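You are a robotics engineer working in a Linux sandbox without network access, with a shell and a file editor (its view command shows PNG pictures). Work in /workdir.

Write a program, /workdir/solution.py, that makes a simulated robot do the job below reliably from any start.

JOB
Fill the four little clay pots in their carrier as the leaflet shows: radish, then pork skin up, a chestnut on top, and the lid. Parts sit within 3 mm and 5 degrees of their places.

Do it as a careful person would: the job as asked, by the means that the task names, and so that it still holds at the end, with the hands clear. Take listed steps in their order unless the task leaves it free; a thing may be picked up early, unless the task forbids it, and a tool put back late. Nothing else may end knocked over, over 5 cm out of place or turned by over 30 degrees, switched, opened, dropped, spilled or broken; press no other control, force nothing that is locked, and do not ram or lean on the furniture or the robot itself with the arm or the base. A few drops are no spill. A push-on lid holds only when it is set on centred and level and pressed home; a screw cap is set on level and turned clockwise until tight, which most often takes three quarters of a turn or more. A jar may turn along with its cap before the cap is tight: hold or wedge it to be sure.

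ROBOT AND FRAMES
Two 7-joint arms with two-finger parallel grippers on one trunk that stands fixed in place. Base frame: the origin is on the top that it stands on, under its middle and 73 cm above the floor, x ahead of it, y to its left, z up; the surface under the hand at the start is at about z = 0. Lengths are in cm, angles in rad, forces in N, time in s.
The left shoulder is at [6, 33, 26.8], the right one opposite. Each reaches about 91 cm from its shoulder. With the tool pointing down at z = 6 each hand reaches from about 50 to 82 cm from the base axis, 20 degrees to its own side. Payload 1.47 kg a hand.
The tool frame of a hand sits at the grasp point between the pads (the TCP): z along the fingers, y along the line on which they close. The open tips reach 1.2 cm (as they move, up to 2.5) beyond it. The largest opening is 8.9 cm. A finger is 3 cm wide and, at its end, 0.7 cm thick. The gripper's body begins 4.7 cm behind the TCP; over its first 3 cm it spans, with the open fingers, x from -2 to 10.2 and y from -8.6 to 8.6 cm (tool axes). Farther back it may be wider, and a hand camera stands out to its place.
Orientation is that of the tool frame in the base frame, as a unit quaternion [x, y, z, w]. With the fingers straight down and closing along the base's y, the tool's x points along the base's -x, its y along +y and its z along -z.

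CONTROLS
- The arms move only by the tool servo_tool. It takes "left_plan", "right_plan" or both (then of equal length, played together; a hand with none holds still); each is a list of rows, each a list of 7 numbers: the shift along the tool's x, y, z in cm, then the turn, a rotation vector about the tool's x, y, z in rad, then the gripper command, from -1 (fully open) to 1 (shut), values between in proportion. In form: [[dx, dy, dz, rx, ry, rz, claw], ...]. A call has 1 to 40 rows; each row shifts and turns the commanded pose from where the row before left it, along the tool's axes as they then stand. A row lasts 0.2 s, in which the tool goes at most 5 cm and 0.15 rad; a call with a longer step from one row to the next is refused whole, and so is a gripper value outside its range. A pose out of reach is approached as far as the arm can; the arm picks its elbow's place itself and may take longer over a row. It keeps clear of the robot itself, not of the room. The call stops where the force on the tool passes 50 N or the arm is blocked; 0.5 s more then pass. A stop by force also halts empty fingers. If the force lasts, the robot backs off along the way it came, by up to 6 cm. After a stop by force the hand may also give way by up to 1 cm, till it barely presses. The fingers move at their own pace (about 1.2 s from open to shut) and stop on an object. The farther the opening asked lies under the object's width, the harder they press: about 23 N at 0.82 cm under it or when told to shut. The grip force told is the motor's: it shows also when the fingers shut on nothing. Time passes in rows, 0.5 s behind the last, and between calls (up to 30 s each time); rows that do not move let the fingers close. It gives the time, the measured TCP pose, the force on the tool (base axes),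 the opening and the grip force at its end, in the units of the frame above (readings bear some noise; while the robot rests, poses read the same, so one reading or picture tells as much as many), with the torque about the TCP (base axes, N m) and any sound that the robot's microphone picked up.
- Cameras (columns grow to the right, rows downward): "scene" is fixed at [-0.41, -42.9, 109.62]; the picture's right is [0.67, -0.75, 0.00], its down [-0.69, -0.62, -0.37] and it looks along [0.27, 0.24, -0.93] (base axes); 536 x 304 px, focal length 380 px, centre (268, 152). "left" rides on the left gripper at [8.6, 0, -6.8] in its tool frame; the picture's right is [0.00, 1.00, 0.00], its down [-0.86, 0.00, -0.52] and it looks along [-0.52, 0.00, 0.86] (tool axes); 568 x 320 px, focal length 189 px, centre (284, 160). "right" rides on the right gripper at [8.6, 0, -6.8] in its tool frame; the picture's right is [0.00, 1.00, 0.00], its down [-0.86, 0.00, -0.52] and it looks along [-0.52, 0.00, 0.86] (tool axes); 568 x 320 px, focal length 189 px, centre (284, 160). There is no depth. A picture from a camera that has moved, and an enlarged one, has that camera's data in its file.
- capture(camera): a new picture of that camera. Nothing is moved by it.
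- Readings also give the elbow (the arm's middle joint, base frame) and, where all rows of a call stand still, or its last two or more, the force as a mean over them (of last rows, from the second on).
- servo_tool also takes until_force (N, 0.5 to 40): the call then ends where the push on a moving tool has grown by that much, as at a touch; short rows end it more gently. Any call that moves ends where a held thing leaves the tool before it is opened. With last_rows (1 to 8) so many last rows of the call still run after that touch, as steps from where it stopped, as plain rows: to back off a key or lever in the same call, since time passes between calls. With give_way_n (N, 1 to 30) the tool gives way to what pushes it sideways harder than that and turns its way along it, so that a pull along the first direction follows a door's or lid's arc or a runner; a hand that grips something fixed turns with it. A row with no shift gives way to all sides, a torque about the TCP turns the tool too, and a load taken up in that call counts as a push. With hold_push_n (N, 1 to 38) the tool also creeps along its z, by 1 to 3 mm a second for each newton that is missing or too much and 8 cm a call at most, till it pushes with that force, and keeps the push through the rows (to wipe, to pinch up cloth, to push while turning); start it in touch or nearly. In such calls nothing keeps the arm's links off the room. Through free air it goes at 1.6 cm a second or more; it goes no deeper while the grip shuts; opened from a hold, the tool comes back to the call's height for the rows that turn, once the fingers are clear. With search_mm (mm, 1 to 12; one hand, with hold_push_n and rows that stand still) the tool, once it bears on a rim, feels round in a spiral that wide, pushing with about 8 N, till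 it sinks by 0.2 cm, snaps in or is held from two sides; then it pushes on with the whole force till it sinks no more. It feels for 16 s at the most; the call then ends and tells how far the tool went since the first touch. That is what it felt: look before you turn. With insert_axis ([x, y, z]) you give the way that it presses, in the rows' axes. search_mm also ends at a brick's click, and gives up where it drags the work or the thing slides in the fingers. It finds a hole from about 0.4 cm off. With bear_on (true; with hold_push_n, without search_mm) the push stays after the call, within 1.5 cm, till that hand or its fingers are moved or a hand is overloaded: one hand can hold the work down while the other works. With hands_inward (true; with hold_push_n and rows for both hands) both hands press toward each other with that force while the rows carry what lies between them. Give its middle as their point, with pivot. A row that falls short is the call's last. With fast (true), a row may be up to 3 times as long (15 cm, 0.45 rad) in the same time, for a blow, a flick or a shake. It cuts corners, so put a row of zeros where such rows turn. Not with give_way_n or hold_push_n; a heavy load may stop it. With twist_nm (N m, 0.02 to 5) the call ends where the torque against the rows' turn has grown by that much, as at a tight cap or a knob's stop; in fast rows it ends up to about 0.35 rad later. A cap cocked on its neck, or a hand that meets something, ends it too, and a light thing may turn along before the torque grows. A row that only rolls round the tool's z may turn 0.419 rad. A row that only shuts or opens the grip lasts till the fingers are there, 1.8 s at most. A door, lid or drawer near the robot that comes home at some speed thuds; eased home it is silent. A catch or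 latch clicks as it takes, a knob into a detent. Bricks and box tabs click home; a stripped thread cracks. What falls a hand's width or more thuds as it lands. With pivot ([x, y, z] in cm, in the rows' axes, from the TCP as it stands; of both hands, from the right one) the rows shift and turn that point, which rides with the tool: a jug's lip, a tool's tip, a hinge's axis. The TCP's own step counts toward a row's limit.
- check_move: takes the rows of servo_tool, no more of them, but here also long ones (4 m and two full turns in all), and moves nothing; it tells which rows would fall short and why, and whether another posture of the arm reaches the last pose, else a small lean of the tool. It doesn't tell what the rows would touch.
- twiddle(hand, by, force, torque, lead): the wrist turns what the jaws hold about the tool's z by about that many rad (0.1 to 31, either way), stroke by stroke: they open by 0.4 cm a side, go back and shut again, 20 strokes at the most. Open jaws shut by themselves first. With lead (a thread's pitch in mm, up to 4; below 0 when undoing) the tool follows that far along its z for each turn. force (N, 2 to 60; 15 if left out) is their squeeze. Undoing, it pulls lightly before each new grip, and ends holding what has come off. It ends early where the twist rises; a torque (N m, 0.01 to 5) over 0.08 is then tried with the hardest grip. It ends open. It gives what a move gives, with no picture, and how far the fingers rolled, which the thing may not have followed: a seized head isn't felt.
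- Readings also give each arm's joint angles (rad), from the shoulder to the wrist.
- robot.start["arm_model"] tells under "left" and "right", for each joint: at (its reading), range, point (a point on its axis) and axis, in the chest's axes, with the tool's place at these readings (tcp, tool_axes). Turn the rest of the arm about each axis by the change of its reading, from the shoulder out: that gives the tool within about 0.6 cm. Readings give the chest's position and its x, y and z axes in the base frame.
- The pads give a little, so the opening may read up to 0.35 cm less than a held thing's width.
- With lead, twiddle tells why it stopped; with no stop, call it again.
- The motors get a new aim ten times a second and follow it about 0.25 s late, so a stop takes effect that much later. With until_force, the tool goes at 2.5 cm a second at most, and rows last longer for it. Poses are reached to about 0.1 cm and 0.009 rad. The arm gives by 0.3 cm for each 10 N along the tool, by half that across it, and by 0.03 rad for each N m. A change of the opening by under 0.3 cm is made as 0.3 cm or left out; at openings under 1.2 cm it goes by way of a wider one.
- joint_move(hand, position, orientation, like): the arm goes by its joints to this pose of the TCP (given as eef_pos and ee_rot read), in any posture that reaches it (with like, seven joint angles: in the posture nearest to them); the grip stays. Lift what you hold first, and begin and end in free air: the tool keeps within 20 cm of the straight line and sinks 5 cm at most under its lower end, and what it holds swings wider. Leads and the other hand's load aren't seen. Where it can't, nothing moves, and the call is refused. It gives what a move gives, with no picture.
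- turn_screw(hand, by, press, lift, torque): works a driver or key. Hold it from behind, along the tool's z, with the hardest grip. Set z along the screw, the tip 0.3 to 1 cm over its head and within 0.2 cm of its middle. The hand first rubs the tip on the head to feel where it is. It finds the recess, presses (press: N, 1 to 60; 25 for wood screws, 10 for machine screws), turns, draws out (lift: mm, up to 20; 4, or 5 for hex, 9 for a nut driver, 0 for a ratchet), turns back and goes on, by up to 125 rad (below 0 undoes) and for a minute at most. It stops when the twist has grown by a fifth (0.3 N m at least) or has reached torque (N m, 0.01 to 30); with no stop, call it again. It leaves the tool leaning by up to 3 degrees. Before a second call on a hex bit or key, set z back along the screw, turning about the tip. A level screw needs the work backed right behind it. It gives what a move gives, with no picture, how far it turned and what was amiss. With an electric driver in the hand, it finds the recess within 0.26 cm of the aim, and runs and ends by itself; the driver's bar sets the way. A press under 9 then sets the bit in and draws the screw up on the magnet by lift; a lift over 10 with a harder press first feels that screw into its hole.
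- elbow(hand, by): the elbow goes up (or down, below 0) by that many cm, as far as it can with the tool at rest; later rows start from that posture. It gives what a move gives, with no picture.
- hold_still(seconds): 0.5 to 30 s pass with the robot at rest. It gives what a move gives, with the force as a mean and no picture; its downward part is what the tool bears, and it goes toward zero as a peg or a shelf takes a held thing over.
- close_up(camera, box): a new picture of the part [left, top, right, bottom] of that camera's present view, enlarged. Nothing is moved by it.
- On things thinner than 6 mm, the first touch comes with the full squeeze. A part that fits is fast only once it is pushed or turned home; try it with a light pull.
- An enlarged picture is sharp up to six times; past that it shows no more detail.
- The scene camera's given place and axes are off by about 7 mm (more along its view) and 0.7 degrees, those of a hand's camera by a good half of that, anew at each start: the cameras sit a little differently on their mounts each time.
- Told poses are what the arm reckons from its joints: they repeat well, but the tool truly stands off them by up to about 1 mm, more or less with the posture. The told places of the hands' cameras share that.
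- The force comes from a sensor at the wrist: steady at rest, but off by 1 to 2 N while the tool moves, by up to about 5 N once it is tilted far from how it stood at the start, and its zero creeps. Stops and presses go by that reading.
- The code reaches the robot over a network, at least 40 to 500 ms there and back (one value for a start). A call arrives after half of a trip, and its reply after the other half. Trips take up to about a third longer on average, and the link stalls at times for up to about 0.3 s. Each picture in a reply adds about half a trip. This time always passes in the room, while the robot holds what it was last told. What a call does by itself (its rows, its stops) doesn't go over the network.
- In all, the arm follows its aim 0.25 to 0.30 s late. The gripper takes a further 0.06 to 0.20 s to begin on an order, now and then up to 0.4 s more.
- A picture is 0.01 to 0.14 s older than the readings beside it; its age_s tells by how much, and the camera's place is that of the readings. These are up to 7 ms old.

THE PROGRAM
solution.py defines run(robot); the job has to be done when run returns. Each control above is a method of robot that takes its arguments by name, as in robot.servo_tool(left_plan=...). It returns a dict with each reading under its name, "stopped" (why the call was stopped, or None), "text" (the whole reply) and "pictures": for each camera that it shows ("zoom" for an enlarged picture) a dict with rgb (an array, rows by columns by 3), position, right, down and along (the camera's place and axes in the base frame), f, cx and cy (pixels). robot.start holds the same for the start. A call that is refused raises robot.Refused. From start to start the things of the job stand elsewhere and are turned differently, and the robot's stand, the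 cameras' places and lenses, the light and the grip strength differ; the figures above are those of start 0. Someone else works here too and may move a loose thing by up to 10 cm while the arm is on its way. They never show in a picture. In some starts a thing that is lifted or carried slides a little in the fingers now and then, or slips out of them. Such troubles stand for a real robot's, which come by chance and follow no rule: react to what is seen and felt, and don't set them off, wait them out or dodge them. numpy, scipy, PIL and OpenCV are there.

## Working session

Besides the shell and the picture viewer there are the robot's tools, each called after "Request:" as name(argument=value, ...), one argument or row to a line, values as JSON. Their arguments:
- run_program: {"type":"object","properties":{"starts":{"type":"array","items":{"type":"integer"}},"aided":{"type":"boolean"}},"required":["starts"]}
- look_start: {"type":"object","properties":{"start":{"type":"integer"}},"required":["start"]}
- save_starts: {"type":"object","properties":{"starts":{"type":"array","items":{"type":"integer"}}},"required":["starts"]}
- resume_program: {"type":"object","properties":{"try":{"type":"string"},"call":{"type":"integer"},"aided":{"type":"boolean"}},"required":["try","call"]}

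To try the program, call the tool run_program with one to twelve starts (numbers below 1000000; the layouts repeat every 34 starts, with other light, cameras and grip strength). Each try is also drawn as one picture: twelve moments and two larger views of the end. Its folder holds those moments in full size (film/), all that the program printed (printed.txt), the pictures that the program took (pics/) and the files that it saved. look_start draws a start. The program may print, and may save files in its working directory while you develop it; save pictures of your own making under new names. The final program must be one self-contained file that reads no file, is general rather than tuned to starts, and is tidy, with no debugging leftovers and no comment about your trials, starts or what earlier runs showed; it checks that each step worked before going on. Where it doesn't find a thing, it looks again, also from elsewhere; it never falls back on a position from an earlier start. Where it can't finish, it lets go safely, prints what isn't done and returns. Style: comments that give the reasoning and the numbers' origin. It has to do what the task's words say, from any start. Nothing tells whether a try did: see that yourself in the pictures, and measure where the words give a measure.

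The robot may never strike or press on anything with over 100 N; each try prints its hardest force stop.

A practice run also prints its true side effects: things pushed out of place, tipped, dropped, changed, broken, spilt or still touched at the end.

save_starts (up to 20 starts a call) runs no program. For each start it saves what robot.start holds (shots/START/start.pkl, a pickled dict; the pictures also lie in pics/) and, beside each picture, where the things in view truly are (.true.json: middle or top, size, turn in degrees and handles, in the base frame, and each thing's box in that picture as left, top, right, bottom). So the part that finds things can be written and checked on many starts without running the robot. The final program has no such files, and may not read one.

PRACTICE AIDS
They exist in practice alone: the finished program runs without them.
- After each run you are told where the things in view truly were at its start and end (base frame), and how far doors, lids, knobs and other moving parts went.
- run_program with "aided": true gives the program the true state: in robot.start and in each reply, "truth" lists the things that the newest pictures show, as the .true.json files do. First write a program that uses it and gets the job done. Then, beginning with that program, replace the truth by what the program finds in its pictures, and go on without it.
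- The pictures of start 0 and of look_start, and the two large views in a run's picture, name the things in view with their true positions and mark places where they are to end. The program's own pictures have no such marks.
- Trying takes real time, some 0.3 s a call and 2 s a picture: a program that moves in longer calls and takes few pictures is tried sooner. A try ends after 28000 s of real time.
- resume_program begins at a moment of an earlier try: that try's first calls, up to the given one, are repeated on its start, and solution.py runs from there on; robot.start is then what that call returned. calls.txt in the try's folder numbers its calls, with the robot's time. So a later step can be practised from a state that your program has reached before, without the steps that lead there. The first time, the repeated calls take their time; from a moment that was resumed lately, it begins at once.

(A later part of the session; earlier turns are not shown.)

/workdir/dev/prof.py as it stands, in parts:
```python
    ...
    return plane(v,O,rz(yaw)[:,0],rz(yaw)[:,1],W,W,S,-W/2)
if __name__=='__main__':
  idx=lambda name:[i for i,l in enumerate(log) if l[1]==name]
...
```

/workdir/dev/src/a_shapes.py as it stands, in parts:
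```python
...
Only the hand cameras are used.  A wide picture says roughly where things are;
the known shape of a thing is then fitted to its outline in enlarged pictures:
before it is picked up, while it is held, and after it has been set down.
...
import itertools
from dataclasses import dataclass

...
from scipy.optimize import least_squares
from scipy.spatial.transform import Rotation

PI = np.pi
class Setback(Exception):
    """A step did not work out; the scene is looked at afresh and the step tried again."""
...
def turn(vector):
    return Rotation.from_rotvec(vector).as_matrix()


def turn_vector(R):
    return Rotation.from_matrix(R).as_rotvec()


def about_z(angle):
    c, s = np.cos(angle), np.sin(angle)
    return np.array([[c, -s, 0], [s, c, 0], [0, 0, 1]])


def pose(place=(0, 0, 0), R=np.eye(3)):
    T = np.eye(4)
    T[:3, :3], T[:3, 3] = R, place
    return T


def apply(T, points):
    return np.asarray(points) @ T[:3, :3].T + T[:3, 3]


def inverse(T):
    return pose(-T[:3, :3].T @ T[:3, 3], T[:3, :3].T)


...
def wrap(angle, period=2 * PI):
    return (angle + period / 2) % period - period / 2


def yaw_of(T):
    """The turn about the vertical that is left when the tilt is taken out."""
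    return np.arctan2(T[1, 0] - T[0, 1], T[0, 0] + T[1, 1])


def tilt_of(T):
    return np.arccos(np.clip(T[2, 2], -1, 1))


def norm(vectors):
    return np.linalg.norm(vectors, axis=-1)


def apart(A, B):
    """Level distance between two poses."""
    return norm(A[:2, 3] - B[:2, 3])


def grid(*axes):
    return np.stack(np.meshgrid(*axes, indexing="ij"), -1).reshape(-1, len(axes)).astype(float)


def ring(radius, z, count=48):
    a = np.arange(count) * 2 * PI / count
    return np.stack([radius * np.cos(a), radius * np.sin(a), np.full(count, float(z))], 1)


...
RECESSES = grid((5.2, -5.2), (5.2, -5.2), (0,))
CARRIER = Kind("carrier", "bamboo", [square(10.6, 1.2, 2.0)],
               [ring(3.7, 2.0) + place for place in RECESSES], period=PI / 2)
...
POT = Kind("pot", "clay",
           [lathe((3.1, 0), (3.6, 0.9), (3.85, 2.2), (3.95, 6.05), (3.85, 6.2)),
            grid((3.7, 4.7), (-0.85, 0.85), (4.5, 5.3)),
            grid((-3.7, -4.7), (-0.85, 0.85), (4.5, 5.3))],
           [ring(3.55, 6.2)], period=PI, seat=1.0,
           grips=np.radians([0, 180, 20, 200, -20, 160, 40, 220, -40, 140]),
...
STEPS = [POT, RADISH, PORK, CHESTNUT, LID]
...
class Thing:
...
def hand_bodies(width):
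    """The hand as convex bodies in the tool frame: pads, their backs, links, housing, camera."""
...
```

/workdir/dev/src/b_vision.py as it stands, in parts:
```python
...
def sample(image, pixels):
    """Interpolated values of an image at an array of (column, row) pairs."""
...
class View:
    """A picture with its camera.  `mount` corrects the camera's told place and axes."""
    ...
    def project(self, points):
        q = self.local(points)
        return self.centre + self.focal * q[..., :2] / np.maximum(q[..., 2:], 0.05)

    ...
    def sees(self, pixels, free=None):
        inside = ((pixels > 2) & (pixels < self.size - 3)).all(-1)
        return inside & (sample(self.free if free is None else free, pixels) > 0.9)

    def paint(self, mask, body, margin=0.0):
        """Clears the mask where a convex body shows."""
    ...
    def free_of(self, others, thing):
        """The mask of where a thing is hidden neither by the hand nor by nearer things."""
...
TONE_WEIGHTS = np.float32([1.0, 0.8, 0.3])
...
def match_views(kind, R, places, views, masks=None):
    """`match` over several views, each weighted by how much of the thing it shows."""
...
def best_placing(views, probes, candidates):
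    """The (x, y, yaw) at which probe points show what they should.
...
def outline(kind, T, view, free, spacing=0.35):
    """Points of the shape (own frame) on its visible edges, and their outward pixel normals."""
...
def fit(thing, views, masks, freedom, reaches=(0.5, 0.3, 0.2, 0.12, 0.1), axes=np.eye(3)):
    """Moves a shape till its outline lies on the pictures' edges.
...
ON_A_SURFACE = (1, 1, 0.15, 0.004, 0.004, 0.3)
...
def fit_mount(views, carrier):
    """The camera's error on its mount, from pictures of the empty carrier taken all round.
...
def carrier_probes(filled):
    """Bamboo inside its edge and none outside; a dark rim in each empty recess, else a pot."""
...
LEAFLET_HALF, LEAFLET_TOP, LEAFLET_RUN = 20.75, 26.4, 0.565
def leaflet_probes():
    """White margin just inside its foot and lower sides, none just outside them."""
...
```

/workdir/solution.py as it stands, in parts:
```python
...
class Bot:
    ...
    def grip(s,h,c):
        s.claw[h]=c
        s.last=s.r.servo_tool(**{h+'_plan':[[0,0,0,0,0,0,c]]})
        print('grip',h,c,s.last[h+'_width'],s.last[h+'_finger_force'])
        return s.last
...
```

```bash
cd /workdir/dev/src; sed -i 's/^from scipy.spatial.transform import Rotation/from scipy.spatial import ConvexHull\nfrom scipy.spatial.transform import Rotation/; s/^from dataclasses import dataclass/from dataclasses import dataclass\nfrom functools import lru_cache/' a_shapes.py
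cat > c_motion.py <<'E'


# ---------------------------------------------------------------- moving

DOWN = np.diag([-1.0, 1.0, -1.0])
RIM = 1.0           # the trays' rims, the tallest things that the height map does not list
WALL = 14.0         # the window sill begins this far behind the leaflet's foot


def pointing(heading, pitch=0.0):
    """Tool axes: fingers down, the camera looking along `heading`, the fingers leaning that way."""
    return about_z(heading) @ DOWN @ turn((0, -pitch, 0))


def heading_of(T):
    return yaw_of(T[:3, :3] @ DOWN)


def skin(body, spacing):
    """Points spread over the faces of a convex body."""
    found = []
    for corners in body[ConvexHull(body).simplices]:
        n = int(norm(corners - np.roll(corners, 1, 0)).max() / spacing) + 1
        shares = grid(range(n + 1), range(n + 1)) / n
        shares = shares[shares.sum(1) < 1.001]
        found.append(corners[0] + shares @ (corners[1:] - corners[0]))
    points = np.vstack(found)
    return points[np.unique(np.round(points / spacing * 1.5), axis=0, return_index=True)[1]]


@lru_cache(maxsize=None)
def hand_skin(width):
    bodies = hand_bodies(width)
    return np.vstack(bodies + [skin(b, 0.8 if b[:, 2].max() > 0 else 2.0) for b in bodies])


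@lru_cache(maxsize=None)
def kind_skin(kind):
    return np.vstack([kind.points] + [skin(solid, 1.0) for solid in kind.solids])


class Terrain:
    """A height map of all that the hand must stay above."""
    CELL, CORNER, SHAPE = 0.2, np.array([-30.0, -110.0]), (600, 1100)
    TALL = 200

    def __init__(self, things, leaflet, bases):
        self.heights, self.grown = np.zeros(self.SHAPE, np.float32), {}
        x = self.CORNER[0] + self.CELL * np.arange(self.SHAPE[0])[:, None]
        y = self.CORNER[1] + self.CELL * np.arange(self.SHAPE[1])[None]
        solids = [apply(t.T, solid) for t in things for solid in t.kind.solids]
        for solid in sorted(solids, key=lambda s: s[:, 2].max()):
            cells = np.round((solid[:, :2] - self.CORNER) / self.CELL).astype(np.int32)
            cv2.fillConvexPoly(self.heights, cv2.convexHull(cells[:, ::-1].copy()),
                               float(solid[:, 2].max()))
        behind, beside = x - leaflet[0], abs(y - leaflet[1]) - LEAFLET_HALF
        slope = np.clip((behind + 0.4) / LEAFLET_RUN, 0, LEAFLET_TOP + 1) * (beside < 0.6)
        self.heights = np.maximum(self.heights, slope + self.TALL * (behind > WALL)).astype("f4")
        for base in bases:      # the arms' feet are 6.3 in radius
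            self.heights[np.hypot(x - base[0], y - base[1]) < 6.8] = self.TALL

    def under(self, points, margin):
        """The greatest height within `margin` of each point."""
        if margin not in self.grown:
            size = 2 * round(margin / self.CELL) + 1
            disc = cv2.getStructuringElement(cv2.MORPH_ELLIPSE, (size, size))
            self.grown[margin] = cv2.dilate(self.heights, disc)
        cells = np.round((points[..., :2] - self.CORNER) / self.CELL).astype(int)
        cells = np.clip(cells, 0, np.array(self.SHAPE) - 1)
        return self.grown[margin][cells[..., 0], cells[..., 1]]

    def overlap(self, poses, cloud, margin, floor=0.0):
        """How far each pose has to rise for the cloud to be clear (below 0: its room to sink)."""
        points = cloud @ np.swapaxes(poses[..., :3, :3], -1, -2) + poses[..., None, :3, 3]
        return (np.maximum(self.under(points, margin), floor) - points[..., 2]).max(-1)


class Arm:
    """One arm: where it can go, and smooth moves that end where they should."""

    def __init__(self, robot, side):
        self.robot, self.side = robot, side
        model = robot.start["arm_model"][side]
        self.shoulder = np.array(model["point"][0]) + robot.start["chest position"]
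        self.sense = -np.sign(model["axis"][0][2])      # of the last joint against the heading
        self.opening, self.load = 8.9, None             # `load` is a Thing in the tool frame
        self.mount, self.wood = np.zeros(6), None
        self.read(robot.start)
        picture = robot.start["pictures"][side]
        self.eye = inverse(self.T) @ View(picture, self.mount, 0).told
        self.lens = picture["f"], np.array([picture["cx"], picture["cy"]])

    def read(self, reply, aim=None):
        def reading(name):
            return reply[f"{self.side}_{name}"]

        self.T = pose(reading("eef_pos"), Rotation.from_quat(reading("ee_rot")).as_matrix())
        self.width, self.grip = reading("width"), reading("finger_force")
        self.roll = PI + self.sense * reading("joint angles")[6]
        # Rows go on from the pose last commanded, which the arm holds to about 0.5 mm.
        self.aim = self.T
        if aim is not None:
            off, twist = aim[:3, 3] - self.T[:3, 3], turn_vector(self.T[:3, :3].T @ aim[:3, :3])
            self.aim = pose(self.T[:3, 3] + off * 0.06 / max(norm(off), 0.06),
                            self.T[:3, :3] @ turn(twist * 0.005 / max(norm(twist), 0.005)))

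    # The wrist lies 24.7 behind the TCP.  It gets no nearer than 17 to the arm's own axis and no
    # farther than 70 from the shoulder, and its last joint cannot pass the arm's own bearing.

    def wrist(self, T):
        return T[..., :3, 3] - 24.7 * T[..., :3, 2] - self.shoulder

    def bearing(self, points):
        return np.arctan2(points[..., 1] - self.shoulder[1], points[..., 0] - self.shoulder[0])

    def twist(self, T):
        x, y, _ = self.wrist(T)
        return (heading_of(T) - np.arctan2(y, x)) % (2 * PI)

    def in_range(self, poses):
        wrist = self.wrist(poses)
        return np.all((norm(wrist[..., :2]) > 17.2) & (norm(wrist) < 69.5))

    def reaches(self, T):
        return self.in_range(T) and abs(self.twist(T) - PI) < PI - 0.3

    def present_twist(self):
        return self.roll + wrap(self.twist(self.aim) - self.roll)

    def cloud(self):
        points = hand_skin(round(self.width, 1))
        if self.load:
            points = np.vstack([points, apply(self.load.T, kind_skin(self.load.kind))])
        return points

    def curve(self, goal, via):
        """Poses from here to the goal, bent toward `via`, the wrist turning within its range."""
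        ends = np.array([self.aim, goal])
        wrists = self.wrist(ends)
        bearings = self.bearing(ends[:, :3, 3])
        offsets = (self.present_twist(), self.twist(goal)) \
            + wrap(np.arctan2(wrists[:, 1], wrists[:, 0]) - bearings)
        a, b = ends[:, :3, 3]
        via = np.r_[via, (a[2] + b[2]) / 2]
        count = int(max((norm(via - a) + norm(b - via)) / 0.8, np.ptp(offsets) / 0.08)) + 4
        t = np.linspace(0, 1, count)[:, None]
        places = (1 - t) ** 2 * a + 2 * t * (1 - t) * via + t ** 2 * b
        headings = self.bearing(places) + offsets[0] + (offsets[1] - offsets[0]) * t[:, 0]
        lean, last = (about_z(-heading_of(T)) @ T[:3, :3] for T in ends)
        poses = np.tile(np.eye(4), (count, 1, 1))
        poses[:, :3, :3] = turn(headings[:, None] * (0, 0, 1)) @ lean \
            @ turn(t * turn_vector(lean.T @ last))
        poses[:, :3, 3] = places
        return poses

    def route(self, goal, terrain):
        """Legs (up, across, down) to the goal, or None.

        A load travels just above what lies in its way, and round tall things where it can,
        so that it has not far to fall.  The empty hand keeps well clear of everything."""
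        start, cloud = self.aim, self.cloud()
        middle = (start[:2, 3] + goal[:2, 3]) / 2
        spread = np.linspace(-30, 30, 7) if apart(start, goal) > 3 else [0]
        vias = sorted(middle + grid(spread, spread), key=lambda via: norm(via - middle))
        for margin, gap in ((0.6, 0.6), (0.2, 0.5)) if self.load else ((1.4, 1.5), (0.2, 0.8)):
            best, least = None, np.inf
            for via in vias:
                path = self.curve(goal, via)
                along = np.r_[0, np.cumsum(norm(np.diff(path[:, :2, 3], axis=0)))]
                if along[-1] > least:
                    continue
                z = path[:, 2, 3]
                need = z + terrain.overlap(path, cloud, margin, RIM) + gap
                if self.load:
                    z = np.where(np.arange(len(z)) % (len(z) - 1), z.min(), z)
                    need = np.maximum(need, z)
                # No dips between obstacles, and no climb steeper than about 55 degrees.
                need = np.minimum(np.maximum.accumulate(need),
                                  np.maximum.accumulate(need[::-1])[::-1])
                need = (need - 1.4 * abs(along - along[:, None])).max(1)
                path[:, 2, 3] = np.maximum(z, need)
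                climb = path[:, 2, 3] - z.min() if self.load else path[:, 2, 3] - z
                cost = along[-1] + np.sum(climb[1:] * np.diff(along)) * (0.5 if self.load else 0.05)
                if cost < least and path[:, 2, 3].max() < 50 and self.in_range(path):
                    best, least = path, cost
            if best is not None:
                return [np.array([start, best[0]]), best, np.array([best[-1], goal])]
        return None

    def rows(self, poses):
        claw = float(np.clip(1 - self.opening / 4.45, -1, 1))
        steps = [inverse(a) @ b for a, b in zip([self.aim] + list(poses), poses)]
        return [[*map(float, s[:3, 3]), *map(float, turn_vector(s[:3, :3])), claw] for s in steps]

    def allows(self, legs):
        """Whether the arm itself says that it can follow these legs."""
        poses = [T for leg in legs for T in leg[::-max(1, len(leg) // 10)][::-1]]
        try:
            reply = self.robot.check_move(**{f"{self.side}_plan": self.rows(poses)})
        except self.robot.Refused:
            return False
        return "every row is in reach" in reply["text"]

    def play(self, poses, **stops):
        """One call.  Gives the reason if it was stopped; a load that has gone is a setback."""
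        reply = self.robot.servo_tool(**{f"{self.side}_plan": self.rows(poses)}, **stops)
        self.read(reply, None if reply["stopped"] else poses[-1])
        if self.load and not self.holds(self.load.kind):
            name, self.load = self.load.kind.name, None
            raise Setback(f"the {name} slipped out of the fingers")
        return reply["stopped"]

    def holds(self, kind):
        return self.grip > 2 and self.width > max(kind.squeeze + 0.08, 0.6 * kind.width)

    def follow(self, legs):
        """Goes along the legs, easing in and out of each: 5 cm and 0.15 rad a row at most."""
        speed, call = 3.0 if self.load else 4.7, []
        for leg in legs:
            steps = [inverse(a) @ b for a, b in zip(leg, leg[1:])]
            turns = np.array([turn_vector(step[:3, :3]) for step in steps])
            shifts = np.array([step[:3, 3] for step in steps])
            effort = np.r_[0, np.cumsum(np.maximum(norm(shifts) / speed, norm(turns) / 0.14))]
            if effort[-1] < 0.004:
                continue
            parts = int(effort[-1] / 24) + 1
            count = int(1.5 * effort[-1] / parts) + 2
            for part in range(parts):
                t = np.arange(1, count + 1) / count
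                at = np.interp((part + t * t * (3 - 2 * t)) / parts * effort[-1],
                               effort, np.arange(len(leg)))
                k = np.minimum(at.astype(int), len(steps) - 1)
                piece = [leg[i] @ pose(s * shifts[i], turn(s * turns[i])) for i, s in zip(k, at - k)]
                if len(call) + count >= 40:
                    self.run(call)
                    call = []
                call += piece + piece[-1:]      # one row at rest: the arm follows a row late
        if call:
            self.run(call)

    def run(self, poses):
        stopped = self.play(poses)
        if stopped or norm(self.T[:3, 3] - poses[-1][:3, 3]) > 0.6:
            raise Setback(f"the {self.side} arm did not get there ({stopped})")

    def straight(self, goal):
        self.follow([np.array([self.aim, goal])])

    def travel(self, goals, terrain):
        """Goes to the first of these poses that it can, and gives it (or None)."""
        for goal in itertools.islice(goals, 8):
            legs = self.route(goal, terrain)
            if legs and self.allows(legs):
                self.follow(legs)
                return goal
        return None

    def feel(self, goal, step, force):
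        """Goes straight to the goal in short rows; true if it touched something on the way."""
        start = self.aim
        shift, twist = goal[:3, 3] - start[:3, 3], turn_vector(start[:3, :3].T @ goal[:3, :3])
        count = min(int(max(norm(shift) / step, norm(twist) / 0.05)) + 1, 40)
        poses = [pose(start[:3, 3] + t * shift, start[:3, :3] @ turn(t * twist))
                 for t in np.arange(1, count + 1) / count]
        return bool(self.play(poses, until_force=force))

    def jaws(self, opening):
        self.opening = opening
        self.play([self.aim])

    def snap(self, point=None, radius=None):
        """A picture: the whole view, or enlarged so as to show `radius` round a point."""
        if point is None:
            picture = self.robot.capture(camera=self.side)["pictures"][self.side]
        else:
            focal, centre = self.lens
            around = apply(inverse(self.T @ self.eye), point + radius * np.vstack([np.eye(3), -np.eye(3)]))
            pixels = centre + focal * around[:, :2] / np.maximum(around[:, 2:], 1)
            half = np.clip((np.ptp(pixels, axis=0) / 2 / centre).max(), 1 / 6, 1) * centre
            middle = np.clip((pixels.max(0) + pixels.min(0)) / 2, half, 2 * centre - half)
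            box = [int(round(v)) for v in (*(middle - half), *(middle + half))]
            picture = self.robot.close_up(camera=self.side, box=box)["pictures"]["zoom"]
        if self.wood is None:
            self.wood = wood_tones(View(picture, self.mount, 0))
        hand = [apply(self.T, body) for body in hand_bodies(self.width)[:6]]
        return View(picture, self.mount, self.wood, hand)
E
cat >> b_vision.py <<'E'


def wood_tones(view):
    """The colour of the bare top, which fills most of the space before the robot."""
    pixels = view.project(grid(np.arange(14, 46), np.arange(-50, 50), (0,)))
    values = sample(view.tones, pixels[view.sees(pixels)])
    wood = np.median(values, 0)
    for _ in range(3):
        wood = np.median(values[norm((values - wood) * TONE_WEIGHTS) < 0.25], 0)
    return wood
E
cat > d_job.py <<'E'


# ---------------------------------------------------------------- the job

# Ways to look at a thing: (pitch of the hand, angle of the line of sight from the fingers' axis).
# The fingers hide what lies beyond 0.6, and the picture ends at -0.16.
FROM_ABOVE = [(-0.3, 0.33), (0, 0.25), (0.3, 0.25)]
ASLANT = [(0, 0.54), (0.3, 0.45), (-0.3, 0.58)]
HEADINGS = np.arange(24) * PI / 12


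class Job:
    def __init__(self, robot):
        self.robot = robot
        self.arms = {side: Arm(robot, side) for side in ("left", "right")}
        self.arm = self.arms["left"]
        self.carrier = None
        self.leaflet = None                     # middle of its foot
        self.loose = []                         # all parts that are not in place
        self.stacks = [[] for _ in RECESSES]    # what is in place, from the pot up
        self.measured = set()                   # (side, recess) whose pot that hand has measured
        self.mirages = []                       # places where a close look found nothing

    # ---- what is where

    def things(self):
        placed = [thing for stack in self.stacks for thing in stack]
        return [self.carrier] * bool(self.carrier) + placed + self.loose

    def terrain(self, without=()):
        # Till the leaflet has been found, the hands only go back, away from it.
        leaflet = (90, 0) if self.leaflet is None else self.leaflet
        return Terrain([t for t in self.things() if t not in without], leaflet,
                       [arm.shoulder for arm in self.arms.values()])

    def masks(self, views, thing, without=()):
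        others = [t for t in self.things() if t not in without]
        if self.arm.load and self.arm.load not in without:
            others.append(Thing(self.arm.load.kind, self.arm.T @ self.arm.load.T))
        return [view.free_of(others, thing) for view in views]

    def surface(self, places, views):
        """Height of what a thing would lie on at these places: top, tray or carrier."""
        around = np.zeros(len(places))
        for view in views:
            pixels = view.project(places[:, None] * (1, 1, 0) + ring(2.7, 0.5, 8))
            around = np.maximum(around, sample(view.colours["tray"], pixels).mean(1))
        local = apply(inverse(self.carrier.T), places)[:, :2]
        sunk = norm(local[:, None] - RECESSES[:, :2]).min(1) < 2.0
        return np.where(abs(local).max(1) < 10.6, 2.0 - sunk, 0.48 * (around > 0.2))

    def target(self, kind, recess):
        """Where a part belongs: over the recess, or over the pot as it really stands."""
        T = self.carrier.T @ pose(RECESSES[recess])
        if kind is not POT:
            T[:2, 3] = self.stacks[recess][0].T[:2, 3]
        T[2, 3] = kind.seat
        return T

    # ---- looking

    def camera_poses(self, point, ways, distance, heading=None):
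        """Hand poses that see the point from this far, the handiest first."""
        arm, terrain, found = self.arm, self.terrain(), []
        cloud = arm.cloud()
        now = arm.present_twist()
        for (rank, (pitch, angle)), h in itertools.product(
                enumerate(ways), np.r_[heading_of(arm.aim), HEADINGS] if heading is None else heading):
            R = pointing(h, pitch)
            spot = arm.eye[:3, 3] + distance * np.array([-np.sin(angle), 0, np.cos(angle)])
            T = pose(point - R @ spot, R)
            sight = R @ (arm.eye[:3, 3] - spot) / distance
            for back in (0, 3, 6, 10):
                far = pose(back * sight) @ T
                if arm.reaches(far) and terrain.overlap(far, cloud, 1.4, RIM) < -1.5:
                    line = point + np.arange(5, distance)[:, None] * sight
                    hidden = (terrain.under(line, 0.2) > line[:, 2]).any()
                    found.append((abs(arm.twist(far) - now) + 2 * rank + back / 3 + 3 * hidden, far))
                    break
        return [T for _, T in sorted(found, key=lambda entry: entry[0])]

    def look(self, thing, *ways_in_turn, spare=1.5):
        """Enlarged pictures of a thing, one for each list of ways."""
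        views, radius = [], thing.kind.radius
        if self.arm.opening < 8.9 and not self.arm.load:
            self.arm.jaws(8.9)
        for ways in ways_in_turn:
            poses = self.camera_poses(thing.middle, ways, 13 + radius)
            if self.arm.travel(poses, self.terrain()) is not None:
                views.append(self.arm.snap(thing.middle, radius + spare))
        if not views:
            raise Setback(f"found no way to look at the {thing.kind.name}")
        return views

    def wide_view(self, point, height=40):
        poses = self.camera_poses(np.r_[point[:2], 0], [(-0.3, 0.4), (0, 0.4)], height)
        return [] if self.arm.travel(poses, self.terrain()) is None else [self.arm.snap()]

    def find_carrier(self, views):
        """Finds the carrier, where it was or anywhere else; what stands in it moves along."""
        probes, old = carrier_probes([bool(stack) for stack in self.stacks]), self.carrier
        # Of its four equal turns, the one meant has the ears running left to right.
        yaw = -PI / 2 if old is None else yaw_of(old.T)
        steps = np.arange(-1, 1.1, 0.25)
        if old is not None:
            x, y = old.T[:2, 3]
            check = fit(old, views, self.masks(views, old), ON_A_SURFACE, (0.6, 0.4, 0.3))
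            if check.score > 0.5 and apart(check.T, old.T) < 0.3 \
                    and abs(wrap(yaw_of(check.T) - yaw)) < 0.025:
                return True
            xs, ys = np.arange(x - 15, x + 15, 0.7), np.arange(y - 15, y + 15, 0.7)
        else:
            xs, ys = np.arange(14, 46, 0.7), np.arange(-40, 30, 0.7)
        (x, y, yaw), _ = best_placing(views, probes, grid(xs, ys, yaw + np.arange(-6, 7) * 0.12))
        (x, y, yaw), value = best_placing(views, probes, grid(x + steps, y + steps, yaw + steps / 10))
        print("carrier", np.round([x, y, np.degrees(yaw), value], 2))
        if value < 0.6:
            return False
        self.move_carrier(pose((x, y, 0), about_z(yaw)))
        check = fit(self.carrier, views, self.masks(views, self.carrier), ON_A_SURFACE, (0.6, 0.4, 0.3))
        self.move_carrier(check.T)
        self.measured.clear()
        return True

    def move_carrier(self, T):
        T = pose(T[:3, 3] * (1, 1, 0), about_z(yaw_of(T)))
        for thing in itertools.chain(*self.stacks):
            thing.T = T @ inverse(self.carrier.T) @ thing.T
        self.carrier = Thing(CARRIER, T)

    def find_leaflet(self, views):
        x, y = self.carrier.T[:2, 3]
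        near = grid(np.arange(x + 8, x + 40, 0.4), np.arange(y - 25, y + 25, 0.5), (0,))
        (x, y, _), value = best_placing(views, leaflet_probes(), near)
        print("leaflet", np.round([x, y, value], 2))
        if value > 0.9:
            self.leaflet = (x, y)
        return value > 0.9

    def leaflet_body(self):
        x, y = self.leaflet
        return np.vstack([grid((x + LEAFLET_RUN * z - 0.3,), (y - LEAFLET_HALF, y + LEAFLET_HALF), (z,))
                          for z in (0, LEAFLET_TOP)])

    def detect(self, views):
        """Brings the list of loose parts up to date, as far as these pictures show them."""
        x, y = self.leaflet
        places = grid(np.arange(-8, x + WALL, 0.5), np.arange(y - 65, y + 60, 0.5), (0,))
        places = places[(places[:, 0] < x - 1) | (abs(places[:, 1] - y) > LEAFLET_HALF + 1)]
        placed = list(itertools.chain(*self.stacks))
        masks = []
        for view in views:
            masks.append(view.free.copy())
            held = [Thing(self.arm.load.kind, self.arm.T @ self.arm.load.T)] if self.arm.load else []
            for body in [self.leaflet_body()] + [apply(t.T, t.kind.points) for t in placed + held]:
                view.paint(masks[-1], body, 0.2)
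        found = []
        for kind in STEPS:
            if all(len(stack) > STEPS.index(kind) for stack in self.stacks):
                continue
            hint = np.zeros(len(places), bool)
            for view, free in zip(views, masks):
                pixels = view.project(places + kind.middle + (0, 0, 0.5))
                hint |= view.sees(pixels, free) & (sample(view.colours[kind.colour], pixels) > 0.6)
            spots = places[hint]
            if len(spots) == 0:
                continue
            spots[:, 2] = self.surface(spots, views)
            R = about_z(yaw_of(self.carrier.T))
            values, _ = match_views(kind, R, spots, views, masks)
            while values.max() > 0.4:
                k = values.argmax()
                found.append(Thing(kind, pose(spots[k], R), values[k]))
                values[norm(spots - spots[k]) < 1.5 * kind.radius] = 0
        kept = []
        for old in self.loose:
            twins = [t for t in found if t.kind is old.kind and apart(t.T, old.T) < 1.0]
            shown = match_views(old.kind, old.T[:3, :3], old.T[None, :3, 3], views,
                                [np.minimum(a, b) for a, b in zip(masks, self.masks(views, old))])[1][0]
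            if twins or shown < 0.7:
                kept.append(old)
        # Big parts explain their pixels first: a bit of a lid looks much like pork.
        self.loose = []
        for thing in sorted(kept + found, key=lambda t: -t.score - 0.1 * t.kind.radius - 0.1 * (t in kept)):
            if all(apart(thing.T, t.T) > 0.8 * (thing.kind.radius + t.kind.radius)
                   for t in self.loose + [stack[0] for stack in self.stacks if stack]):
                self.loose.append(thing)

    def overview(self, points):
        views = [view for point in points for view in self.wide_view(np.asarray(point))]
        if views:
            self.detect(views)
        return views

    # ---- getting ready

    def park(self):
        """The arm swings out to its own side, clear of the other arm's work."""
        arm = self.arm
        bearing = 1.25 * np.sign(arm.shoulder[1])
        place = arm.shoulder * (1, 1, 0) + about_z(bearing) @ (27, 0, 30)
        twist = np.clip(arm.present_twist(), 1, 2 * PI - 1)
        if arm.travel([pose(place, pointing(bearing + twist))], self.terrain()) is None:
            raise Setback(f"could not park the {arm.side} arm")

    def take_arm(self, side):
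        if self.arm.side != side:
            self.park()
            self.arm = self.arms[side]

    def calibrate(self):
        """Six looks at the empty carrier, from three sides and two heights, off its middle."""
        arm, views = self.arm, []
        centre = self.carrier.T[:3, 3] + (0, 0, 2)
        stations = [(1.3, 27, 0.5, 8), (3.1, 27, 0.35, -8), (4.9, 27, 0.5, 7),
                    (4.9, 19, 0.4, -5), (3.1, 19, 0.45, 5), (1.3, 19, 0.4, -5)]
        for twist, distance, angle, aside in stations[::1 if arm.present_twist() < PI else -1]:
            heading = arm.bearing(centre) + twist
            point = centre + about_z(heading) @ (0, aside, 0)
            poses = self.camera_poses(point, [(0, angle)], distance + 3, heading + np.array([0, 0.5, -0.5]))
            if arm.travel(poses, self.terrain()) is not None:
                views.append(arm.snap(centre, 10))
        if len(views) < 4:
            raise Setback("could not get round the carrier")
        mount, T, share = fit_mount(views, self.carrier)
        print("mount", arm.side, np.round(mount, 4), np.round(T[:2, 3], 2), np.degrees(yaw_of(T)), share)
        if share < 0.7:
            raise Setback("the pictures of the carrier do not agree")
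        arm.mount = mount
        self.move_carrier(T)

    def get_ready(self):
        for side in ("right", "left"):
            self.arm = arm = self.arms[side]
            arm.snap()
            back = arm.aim.copy()
            back[:3, 3] = min(back[0, 3], 38), back[1, 3], 33
            arm.straight(back)
            if side == "right":
                self.park()
        views = []
        for y in (-5, -15, 10):
            poses = self.camera_poses(np.array([30.0, y, 0]), [(-0.2, 0.4)], 42, [0.1, 0.5])
            if self.arm.travel(poses, self.terrain()) is not None:
                self.arm.wood = None
                views.append(self.arm.snap())
                if self.find_carrier(views) and self.find_leaflet(views):
                    break
        centre = self.carrier.T[:2, 3]
        self.calibrate()
        self.overview([centre + (-8, 25), centre + (10, 18)])
        self.take_arm("right")
        self.arm.wood = None
        self.overview([centre + (0, -10)])
        self.calibrate()
        self.overview([centre + (12, -22), centre + (-6, -35)])
E
cat > ../debug.py <<'E'


# ================= dev only
import pickle as _pk, time as _time
_LOG = []; _TRUTH = {}
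_snap = Arm.snap
class _Spy:
    def __init__(s, r): s._r = r; s.start = r.start; s.Refused = r.Refused; s.n = 0; s.last = None; s.time = 0
    def __getattr__(s, name):
        f = getattr(s._r, name)
        def call(**kw):
            s.n += 1; r = f(**kw); s.last = r; s.time = r.get('time_s', s.time)
            if name == 'check_move' and 'every row is in reach' not in r['text']: print('   CHECK', s.n, r['text'][:260].replace('\n', ' '))
            if name == 'servo_tool' and ('ound' in r['text']): print('   SOUND', s.n, [l for l in r['text'].split('\n') if 'ound' in l])
            return r
        return call
def _snap2(self, point=None, radius=None):
    v = _snap(self, point, radius); r = self.robot.last
    pic = list(r['pictures'].values())[0]
    v.n = self.robot.n; v.truth = r.get('truth')
    _LOG.append(dict(n=v.n, side=self.side, pic={k: pic[k] for k in pic if k != 'rgb'}, T=self.T, width=self.width, mount=self.mount, wood=self.wood,
                     point=point, truth=v.truth, things=[(t.kind.name, t.T.copy(), t.score) for t in _JOB[0].things()],
                     load=self.load and (self.load.kind.name, self.load.T), leaflet=_JOB[0].leaflet, stacks=[len(s) for s in _JOB[0].stacks]))
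    return v
Arm.snap = _snap2
_JOB = []
_init = Job.__init__
def _init2(self, robot):
    _init(self, robot); _JOB[:] = [self]
Job.__init__ = _init2
def show(t): return '%s(%.2f,%.2f,%.2f|%.0f t%.0f s%.2f)' % (t.kind.name, *t.T[:3, 3], np.degrees(yaw_of(t.T)), np.degrees(tilt_of(t.T)), t.score)
_run = run
def run(robot):
    t0 = _time.time()
    import sys, io
    out = sys.stdout; buf = open('log.txt', 'w'); sys.stdout = buf
    try: _run(_Spy(robot))
    except Exception:
        import traceback; traceback.print_exc(file=buf)
    finally:
        sys.stdout = out; buf.close(); _pk.dump(_LOG, open('log.pkl', 'wb'))
        L = open('log.txt').read().strip().split('\n')
        print(L[-1][:150], '| real %.0f s' % (_time.time() - t0))
E
cat > ../exp_survey.py <<'E'


def run(robot):
    job = Job(robot); job.get_ready()
    for t in job.loose: print(show(t))
    print('time', robot.time)
E
cat > ../build.sh <<'E'
#!/bin/bash
# usage: build.sh [final|dev] [extra]
cd /workdir/dev
cat src/*.py > sol.py
if [ "$1" = final ]; then cp sol.py ../solution.py; else cat sol.py $2 debug.py > ../solution.py; fi
python3 -c "import ast;ast.parse(open('../solution.py').read())"
E
chmod +x ../build.sh; ../build.sh dev exp_survey.py
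```

```text
(no output)
```

Request:
run_program(
  starts=[0],
  aided=true,
)

```text
start 0: the program ran to its end; ended at 80 s after 62 calls; force stops 0; side effects: none; picture: runs/015_start0/film.png
truly, at the start (base frame, cm): bamboo carrier middle [30.2, -19.1, 1.0], turned -93.0 degrees; little clay pot middle [18.1, 0.3, 3.1], turned -44.0 degrees; radish round middle [48.0, 13.3, 1.3], turned -90.0 degrees; braised pork square middle [49.0, -22.6, 1.8], turned -86.0 degrees; glazed chestnut middle [26.3, -60.3, 1.4], turned -95.0 degrees; little clay lid middle [27.1, -36.8, 1.9], turned -88.0 degrees; little clay pot middle [13.6, 15.4, 3.1], turned 54.0 degrees; radish round middle [48.0, 6.1, 1.3], turned -90.0 degrees; braised pork square middle [49.0, -29.2, 1.8], turned -96.0 degrees; glazed chestnut middle [32.2, -60.9, 1.4], turned -45.0 degrees; little clay lid middle [16.8, -37.2, 1.9], turned -93.0 degrees; little clay pot middle [37.3, 0.1, 3.1], turned 10.0 degrees; radish round middle [48.0, -1.1, 1.3], turned -90.0 degrees; braised pork square middle [49.0, -35.8, 1.8], turned -88.0 degrees; glazed chestnut middle [38.2, -61.3, 1.4], turned 5.0 degrees; little clay lid middle [39.1, -36.1, 1.9], turned -89.0 degrees
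truly, at the end (base frame, cm): bamboo carrier middle [30.2, -19.1, 1.0], turned -93.0 degrees; little clay pot middle [18.1, 0.3, 3.1], turned -44.0 degrees; radish round middle [48.0, 13.3, 1.3], turned -90.0 degrees; braised pork square middle [49.0, -22.6, 1.8], turned -86.0 degrees; glazed chestnut middle [26.3, -60.3, 1.4], turned -95.0 degrees; little clay lid middle [27.1, -36.8, 1.9], turned -88.0 degrees; little clay pot middle [13.6, 15.4, 3.1], turned 54.0 degrees; radish round middle [48.0, 6.1, 1.3], turned -90.0 degrees; braised pork square middle [49.0, -29.2, 1.8], turned -96.0 degrees; glazed chestnut middle [32.2, -60.9, 1.4], turned -45.0 degrees; little clay lid middle [16.8, -37.2, 1.9], turned -93.0 degrees; little clay pot middle [37.3, 0.1, 3.1], turned 10.0 degrees; radish round middle [48.0, -1.1, 1.3], turned -90.0 degrees; glazed chestnut middle [38.2, -61.3, 1.4], turned 5.0 degrees; little clay lid middle [39.1, -36.1, 1.9], turned -89.0 degrees; little clay pot middle [34.0, 15.7, 3.1], turned -133.0 degrees
time 79.4 | real 67 s
```

```bash
cd /workdir; cat runs/015_start0/log.txt; ls runs/015_start0/pics | grep png | tr '\n' ' '; cat > dev/rep.py <<'E'
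import sys,pickle,glob,numpy as np,cv2
sys.path.insert(0,'/workdir/dev')
from sol import *
def load(run):
    run=glob.glob('/workdir/runs/%03d_*'%int(run))[0]
    L=pickle.load(open(run+'/log.pkl','rb'))
    for l in L:
        f=glob.glob(run+'/pics/%03d_*.png'%l['n']); l['file']=f[0] if f else None
    return L
K={k.name:k for k in STEPS+[CARRIER]}
def view(l,mount=None):
    pic=dict(l['pic'],rgb=cv2.imread(l['file'])[...,::-1].copy())
    v=View(pic,l['mount'] if mount is None else mount,l['wood'],[apply(l['T'],b) for b in hand_bodies(l['width'])[:6]]); v.rgb=pic['rgb']; return v
def things(l): return [Thing(K[n],T,s) for n,T,s in l['things']]
def draw(v,ts,im=None,col=(0,255,0),mask=True,free=None):
    if im is None:
        im=v.rgb[...,::-1].copy()
        if mask: im[cv2.morphologyEx(v.free,cv2.MORPH_GRADIENT,np.ones((2,2)))>0]=(255,128,0)
    for t in ts:
        if v.local(t.middle)[2]<1: continue
        p,n,i=outline(t.kind,t.T,v,v.free if free is None else free)
        if len(p)==0: continue
        for u in v.project(apply(t.T,p)): im[int(round(u[1])),int(round(u[0]))]=col
    return im
def tile(ims,cols,sc=1):
    ims=[cv2.resize(i,None,fx=sc,fy=sc,interpolation=cv2.INTER_AREA) for i in ims]
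    while len(ims)%cols: ims.append(ims[0]*0)
    cv2.imwrite('/workdir/dev/img/t.png',np.vstack([np.hstack(ims[i:i+cols]) for i in range(0,len(ims),cols)]))
def show(t): return '%s(%.2f,%.2f,%.2f|%.0f t%.0f s%.2f)' % (t.kind.name, *t.T[:3, 3], np.degrees(yaw_of(t.T)), np.degrees(tilt_of(t.T)), t.score)
if __name__=='__main__':
    # rep.py run cols scale n1 n2 ... : pictures with the model as it stood at the next picture
    L=load(sys.argv[1]); ims=[]
    for n in sys.argv[4:]:
        i=min(range(len(L)),key=lambda i:abs(L[i]['n']-int(n))); l=L[i]; v=view(l); nx=L[min(i+1,len(L)-1)]
        ts=things(nx)
        if l['load']: ts.append(Thing(K[l['load'][0]],l['T']@l['load'][1]))
        im=draw(v,ts); cv2.putText(im,str(l['n']),(3,16),0,0.6,(0,255,255),2); ims.append(im)
    tile(ims,int(sys.argv[2]),float(sys.argv[3]))
E
```

```text
carrier [ 30.35 -19.   -92.86   1.89]
leaflet [ 53.49 -20.34   1.3 ]
mount left [-0.3922 -0.2964  0.4768  0.0027  0.002  -0.0062] [ 30.13 -19.17] -92.94451396437793 0.9911019849418207
mount right [-0.0378 -0.1987  0.7788  0.0023 -0.0021  0.0014] [ 30.23 -19.1 ] -92.9241824552544 0.9874476987447699
pot(17.50,1.16,0.00|-93 t0 s0.93)
lid(27.00,-36.84,0.00|-93 t0 s0.89)
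lid(16.50,-37.34,0.00|-93 t0 s0.85)
lid(39.00,-36.34,0.00|-93 t0 s0.85)
pot(34.00,15.66,0.00|-93 t0 s0.85)
pot(13.50,15.66,0.00|-93 t0 s0.81)
pot(37.50,0.16,0.00|-93 t0 s0.80)
lid(31.00,-48.84,0.00|-93 t0 s0.79)
chestnut(46.50,34.66,0.00|-93 t0 s1.00)
radish(48.00,-0.34,0.48|-93 t0 s0.92)
pork(49.00,-42.34,0.48|-93 t0 s1.00)
pork(49.00,-22.84,0.48|-93 t0 s0.89)
pork(49.50,-35.84,0.48|-93 t0 s0.88)
pork(49.50,-29.34,0.48|-93 t0 s0.87)
radish(48.00,-8.34,0.48|-93 t0 s0.86)
radish(48.00,6.16,0.48|-93 t0 s0.92)
chestnut(38.00,-61.34,0.48|-93 t0 s0.94)
radish(48.00,14.66,0.48|-93 t0 s0.78)
chestnut(44.00,-61.84,0.48|-93 t0 s0.88)
chestnut(32.00,-60.84,0.48|-93 t0 s0.88)
chestnut(26.50,-60.34,0.48|-93 t0 s0.88)
chestnut(40.50,30.66,0.48|-93 t0 s0.75)
pork(17.50,6.66,0.00|-93 t0 s0.67)
pork(13.00,4.66,0.00|-93 t0 s0.62)
pork(31.00,33.16,0.00|-93 t0 s0.61)
pork(11.00,20.16,0.00|-93 t0 s0.45)
radish(-2.00,-2.34,0.00|-93 t0 s0.45)
radish(20.50,-75.84,0.00|-93 t0 s0.44)
radish(24.00,-75.84,0.00|-93 t0 s0.43)
time 79.4
000_left.png 000_right.png 000_scene.png 001_right.png 005_left.png 010_left.png 014_zoom.png 018_zoom.png 022_zoom.png 025_zoom.png 029_zoom.png 033_zoom.png 036_left.png 040_left.png 047_right.png 050_zoom.png 054_zoom.png 058_zoom.png 061_zoom.png 065_zoom.png 069_zoom.png 072_right.png 076_right.png 
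```

```bash
cd /workdir; python3 dev/rep.py 15 2 1 10 36 40 47 72 76
```

```text
[ WARN:0@0.416] global loadsave.cpp:275 findDecoder imread_(''): can't open/read file: check file path/integrity
Traceback (most recent call last):
  File "/workdir/dev/rep.py", line 34, in <module>
    i=min(range(len(L)),key=lambda i:abs(L[i]['n']-int(n))); l=L[i]; v=view(l); nx=L[min(i+1,len(L)-1)]
                                                                       ~~~~^^^
  File "/workdir/dev/rep.py", line 12, in view
    pic=dict(l['pic'],rgb=cv2.imread(l['file'])[...,::-1].copy())
                          ~~~~~~~~~~~~~~~~~~~~~^^^^^^^^^^
TypeError: 'NoneType' object is not subscriptable
```

View /workdir/dev/img/t.png

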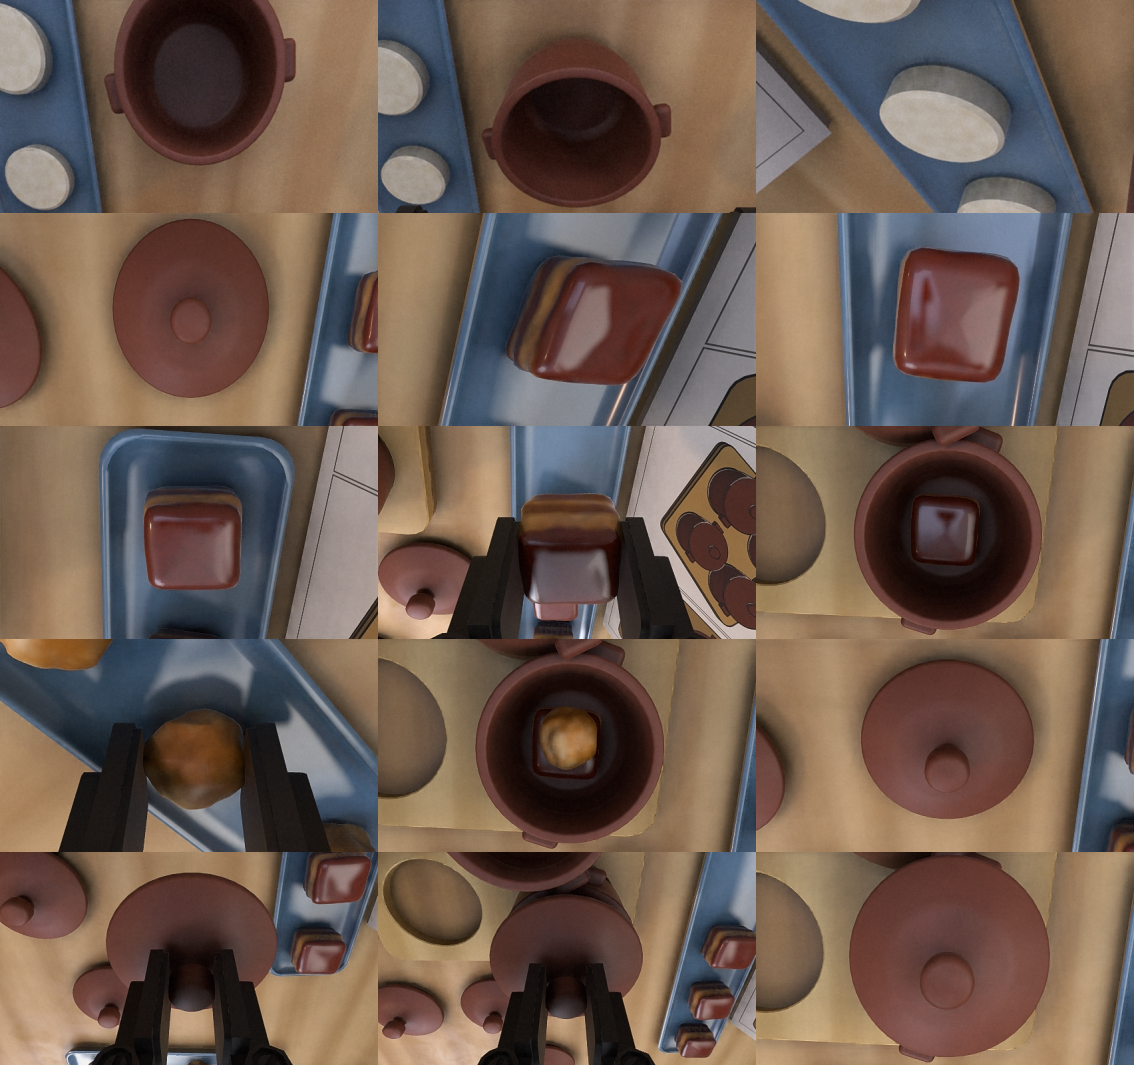

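```bash
cd /workdir; python3 -c "
import pickle
L=pickle.load(open('runs/015_start0/log.pkl','rb'));print([l['n'] for l in L])"; head -12 runs/015_start0/calls.txt | cut -c1-150; tail -3 runs/015_start0/calls.txt | cut -c1-150
```

```text
[1, 5, 9, 12, 15, 18, 21, 24, 27, 30, 33, 38, 41, 44, 47, 50, 53, 56, 59, 62]
1 0.1 s capture
2 1.6 s servo_tool
3 1.7 s check_move
4 3.9 s servo_tool
5 4.0 s capture
6 5.3 s servo_tool
7 5.4 s check_move
8 7.0 s servo_tool
9 7.1 s capture
10 8.1 s check_move
11 10.4 s servo_tool
12 10.5 s close_up
60 77.0 s check_move
61 79.4 s servo_tool
62 79.5 s capture
```

```bash
cd /workdir; python3 - <<'E'
s=open('dev/rep.py').read()
s=s.replace("""    for l in L:
        f=glob.glob(run+'/pics/%03d_*.png'%l['n']); l['file']=f[0] if f else None""","""    F=sorted([f for f in glob.glob(run+'/pics/*.png') if '/000_' not in f],key=lambda f:int(f.split('/')[-1].split('_')[0]))
    if len(F)!=len(L): print('pictures',len(F),'logged',len(L))
    for l,f in zip(L,F): l['file']=f""")
open('dev/rep.py','w').write(s)
E
python3 dev/rep.py 15 2 1 9 30 33 38 59 62
```

```text
(no output)
```

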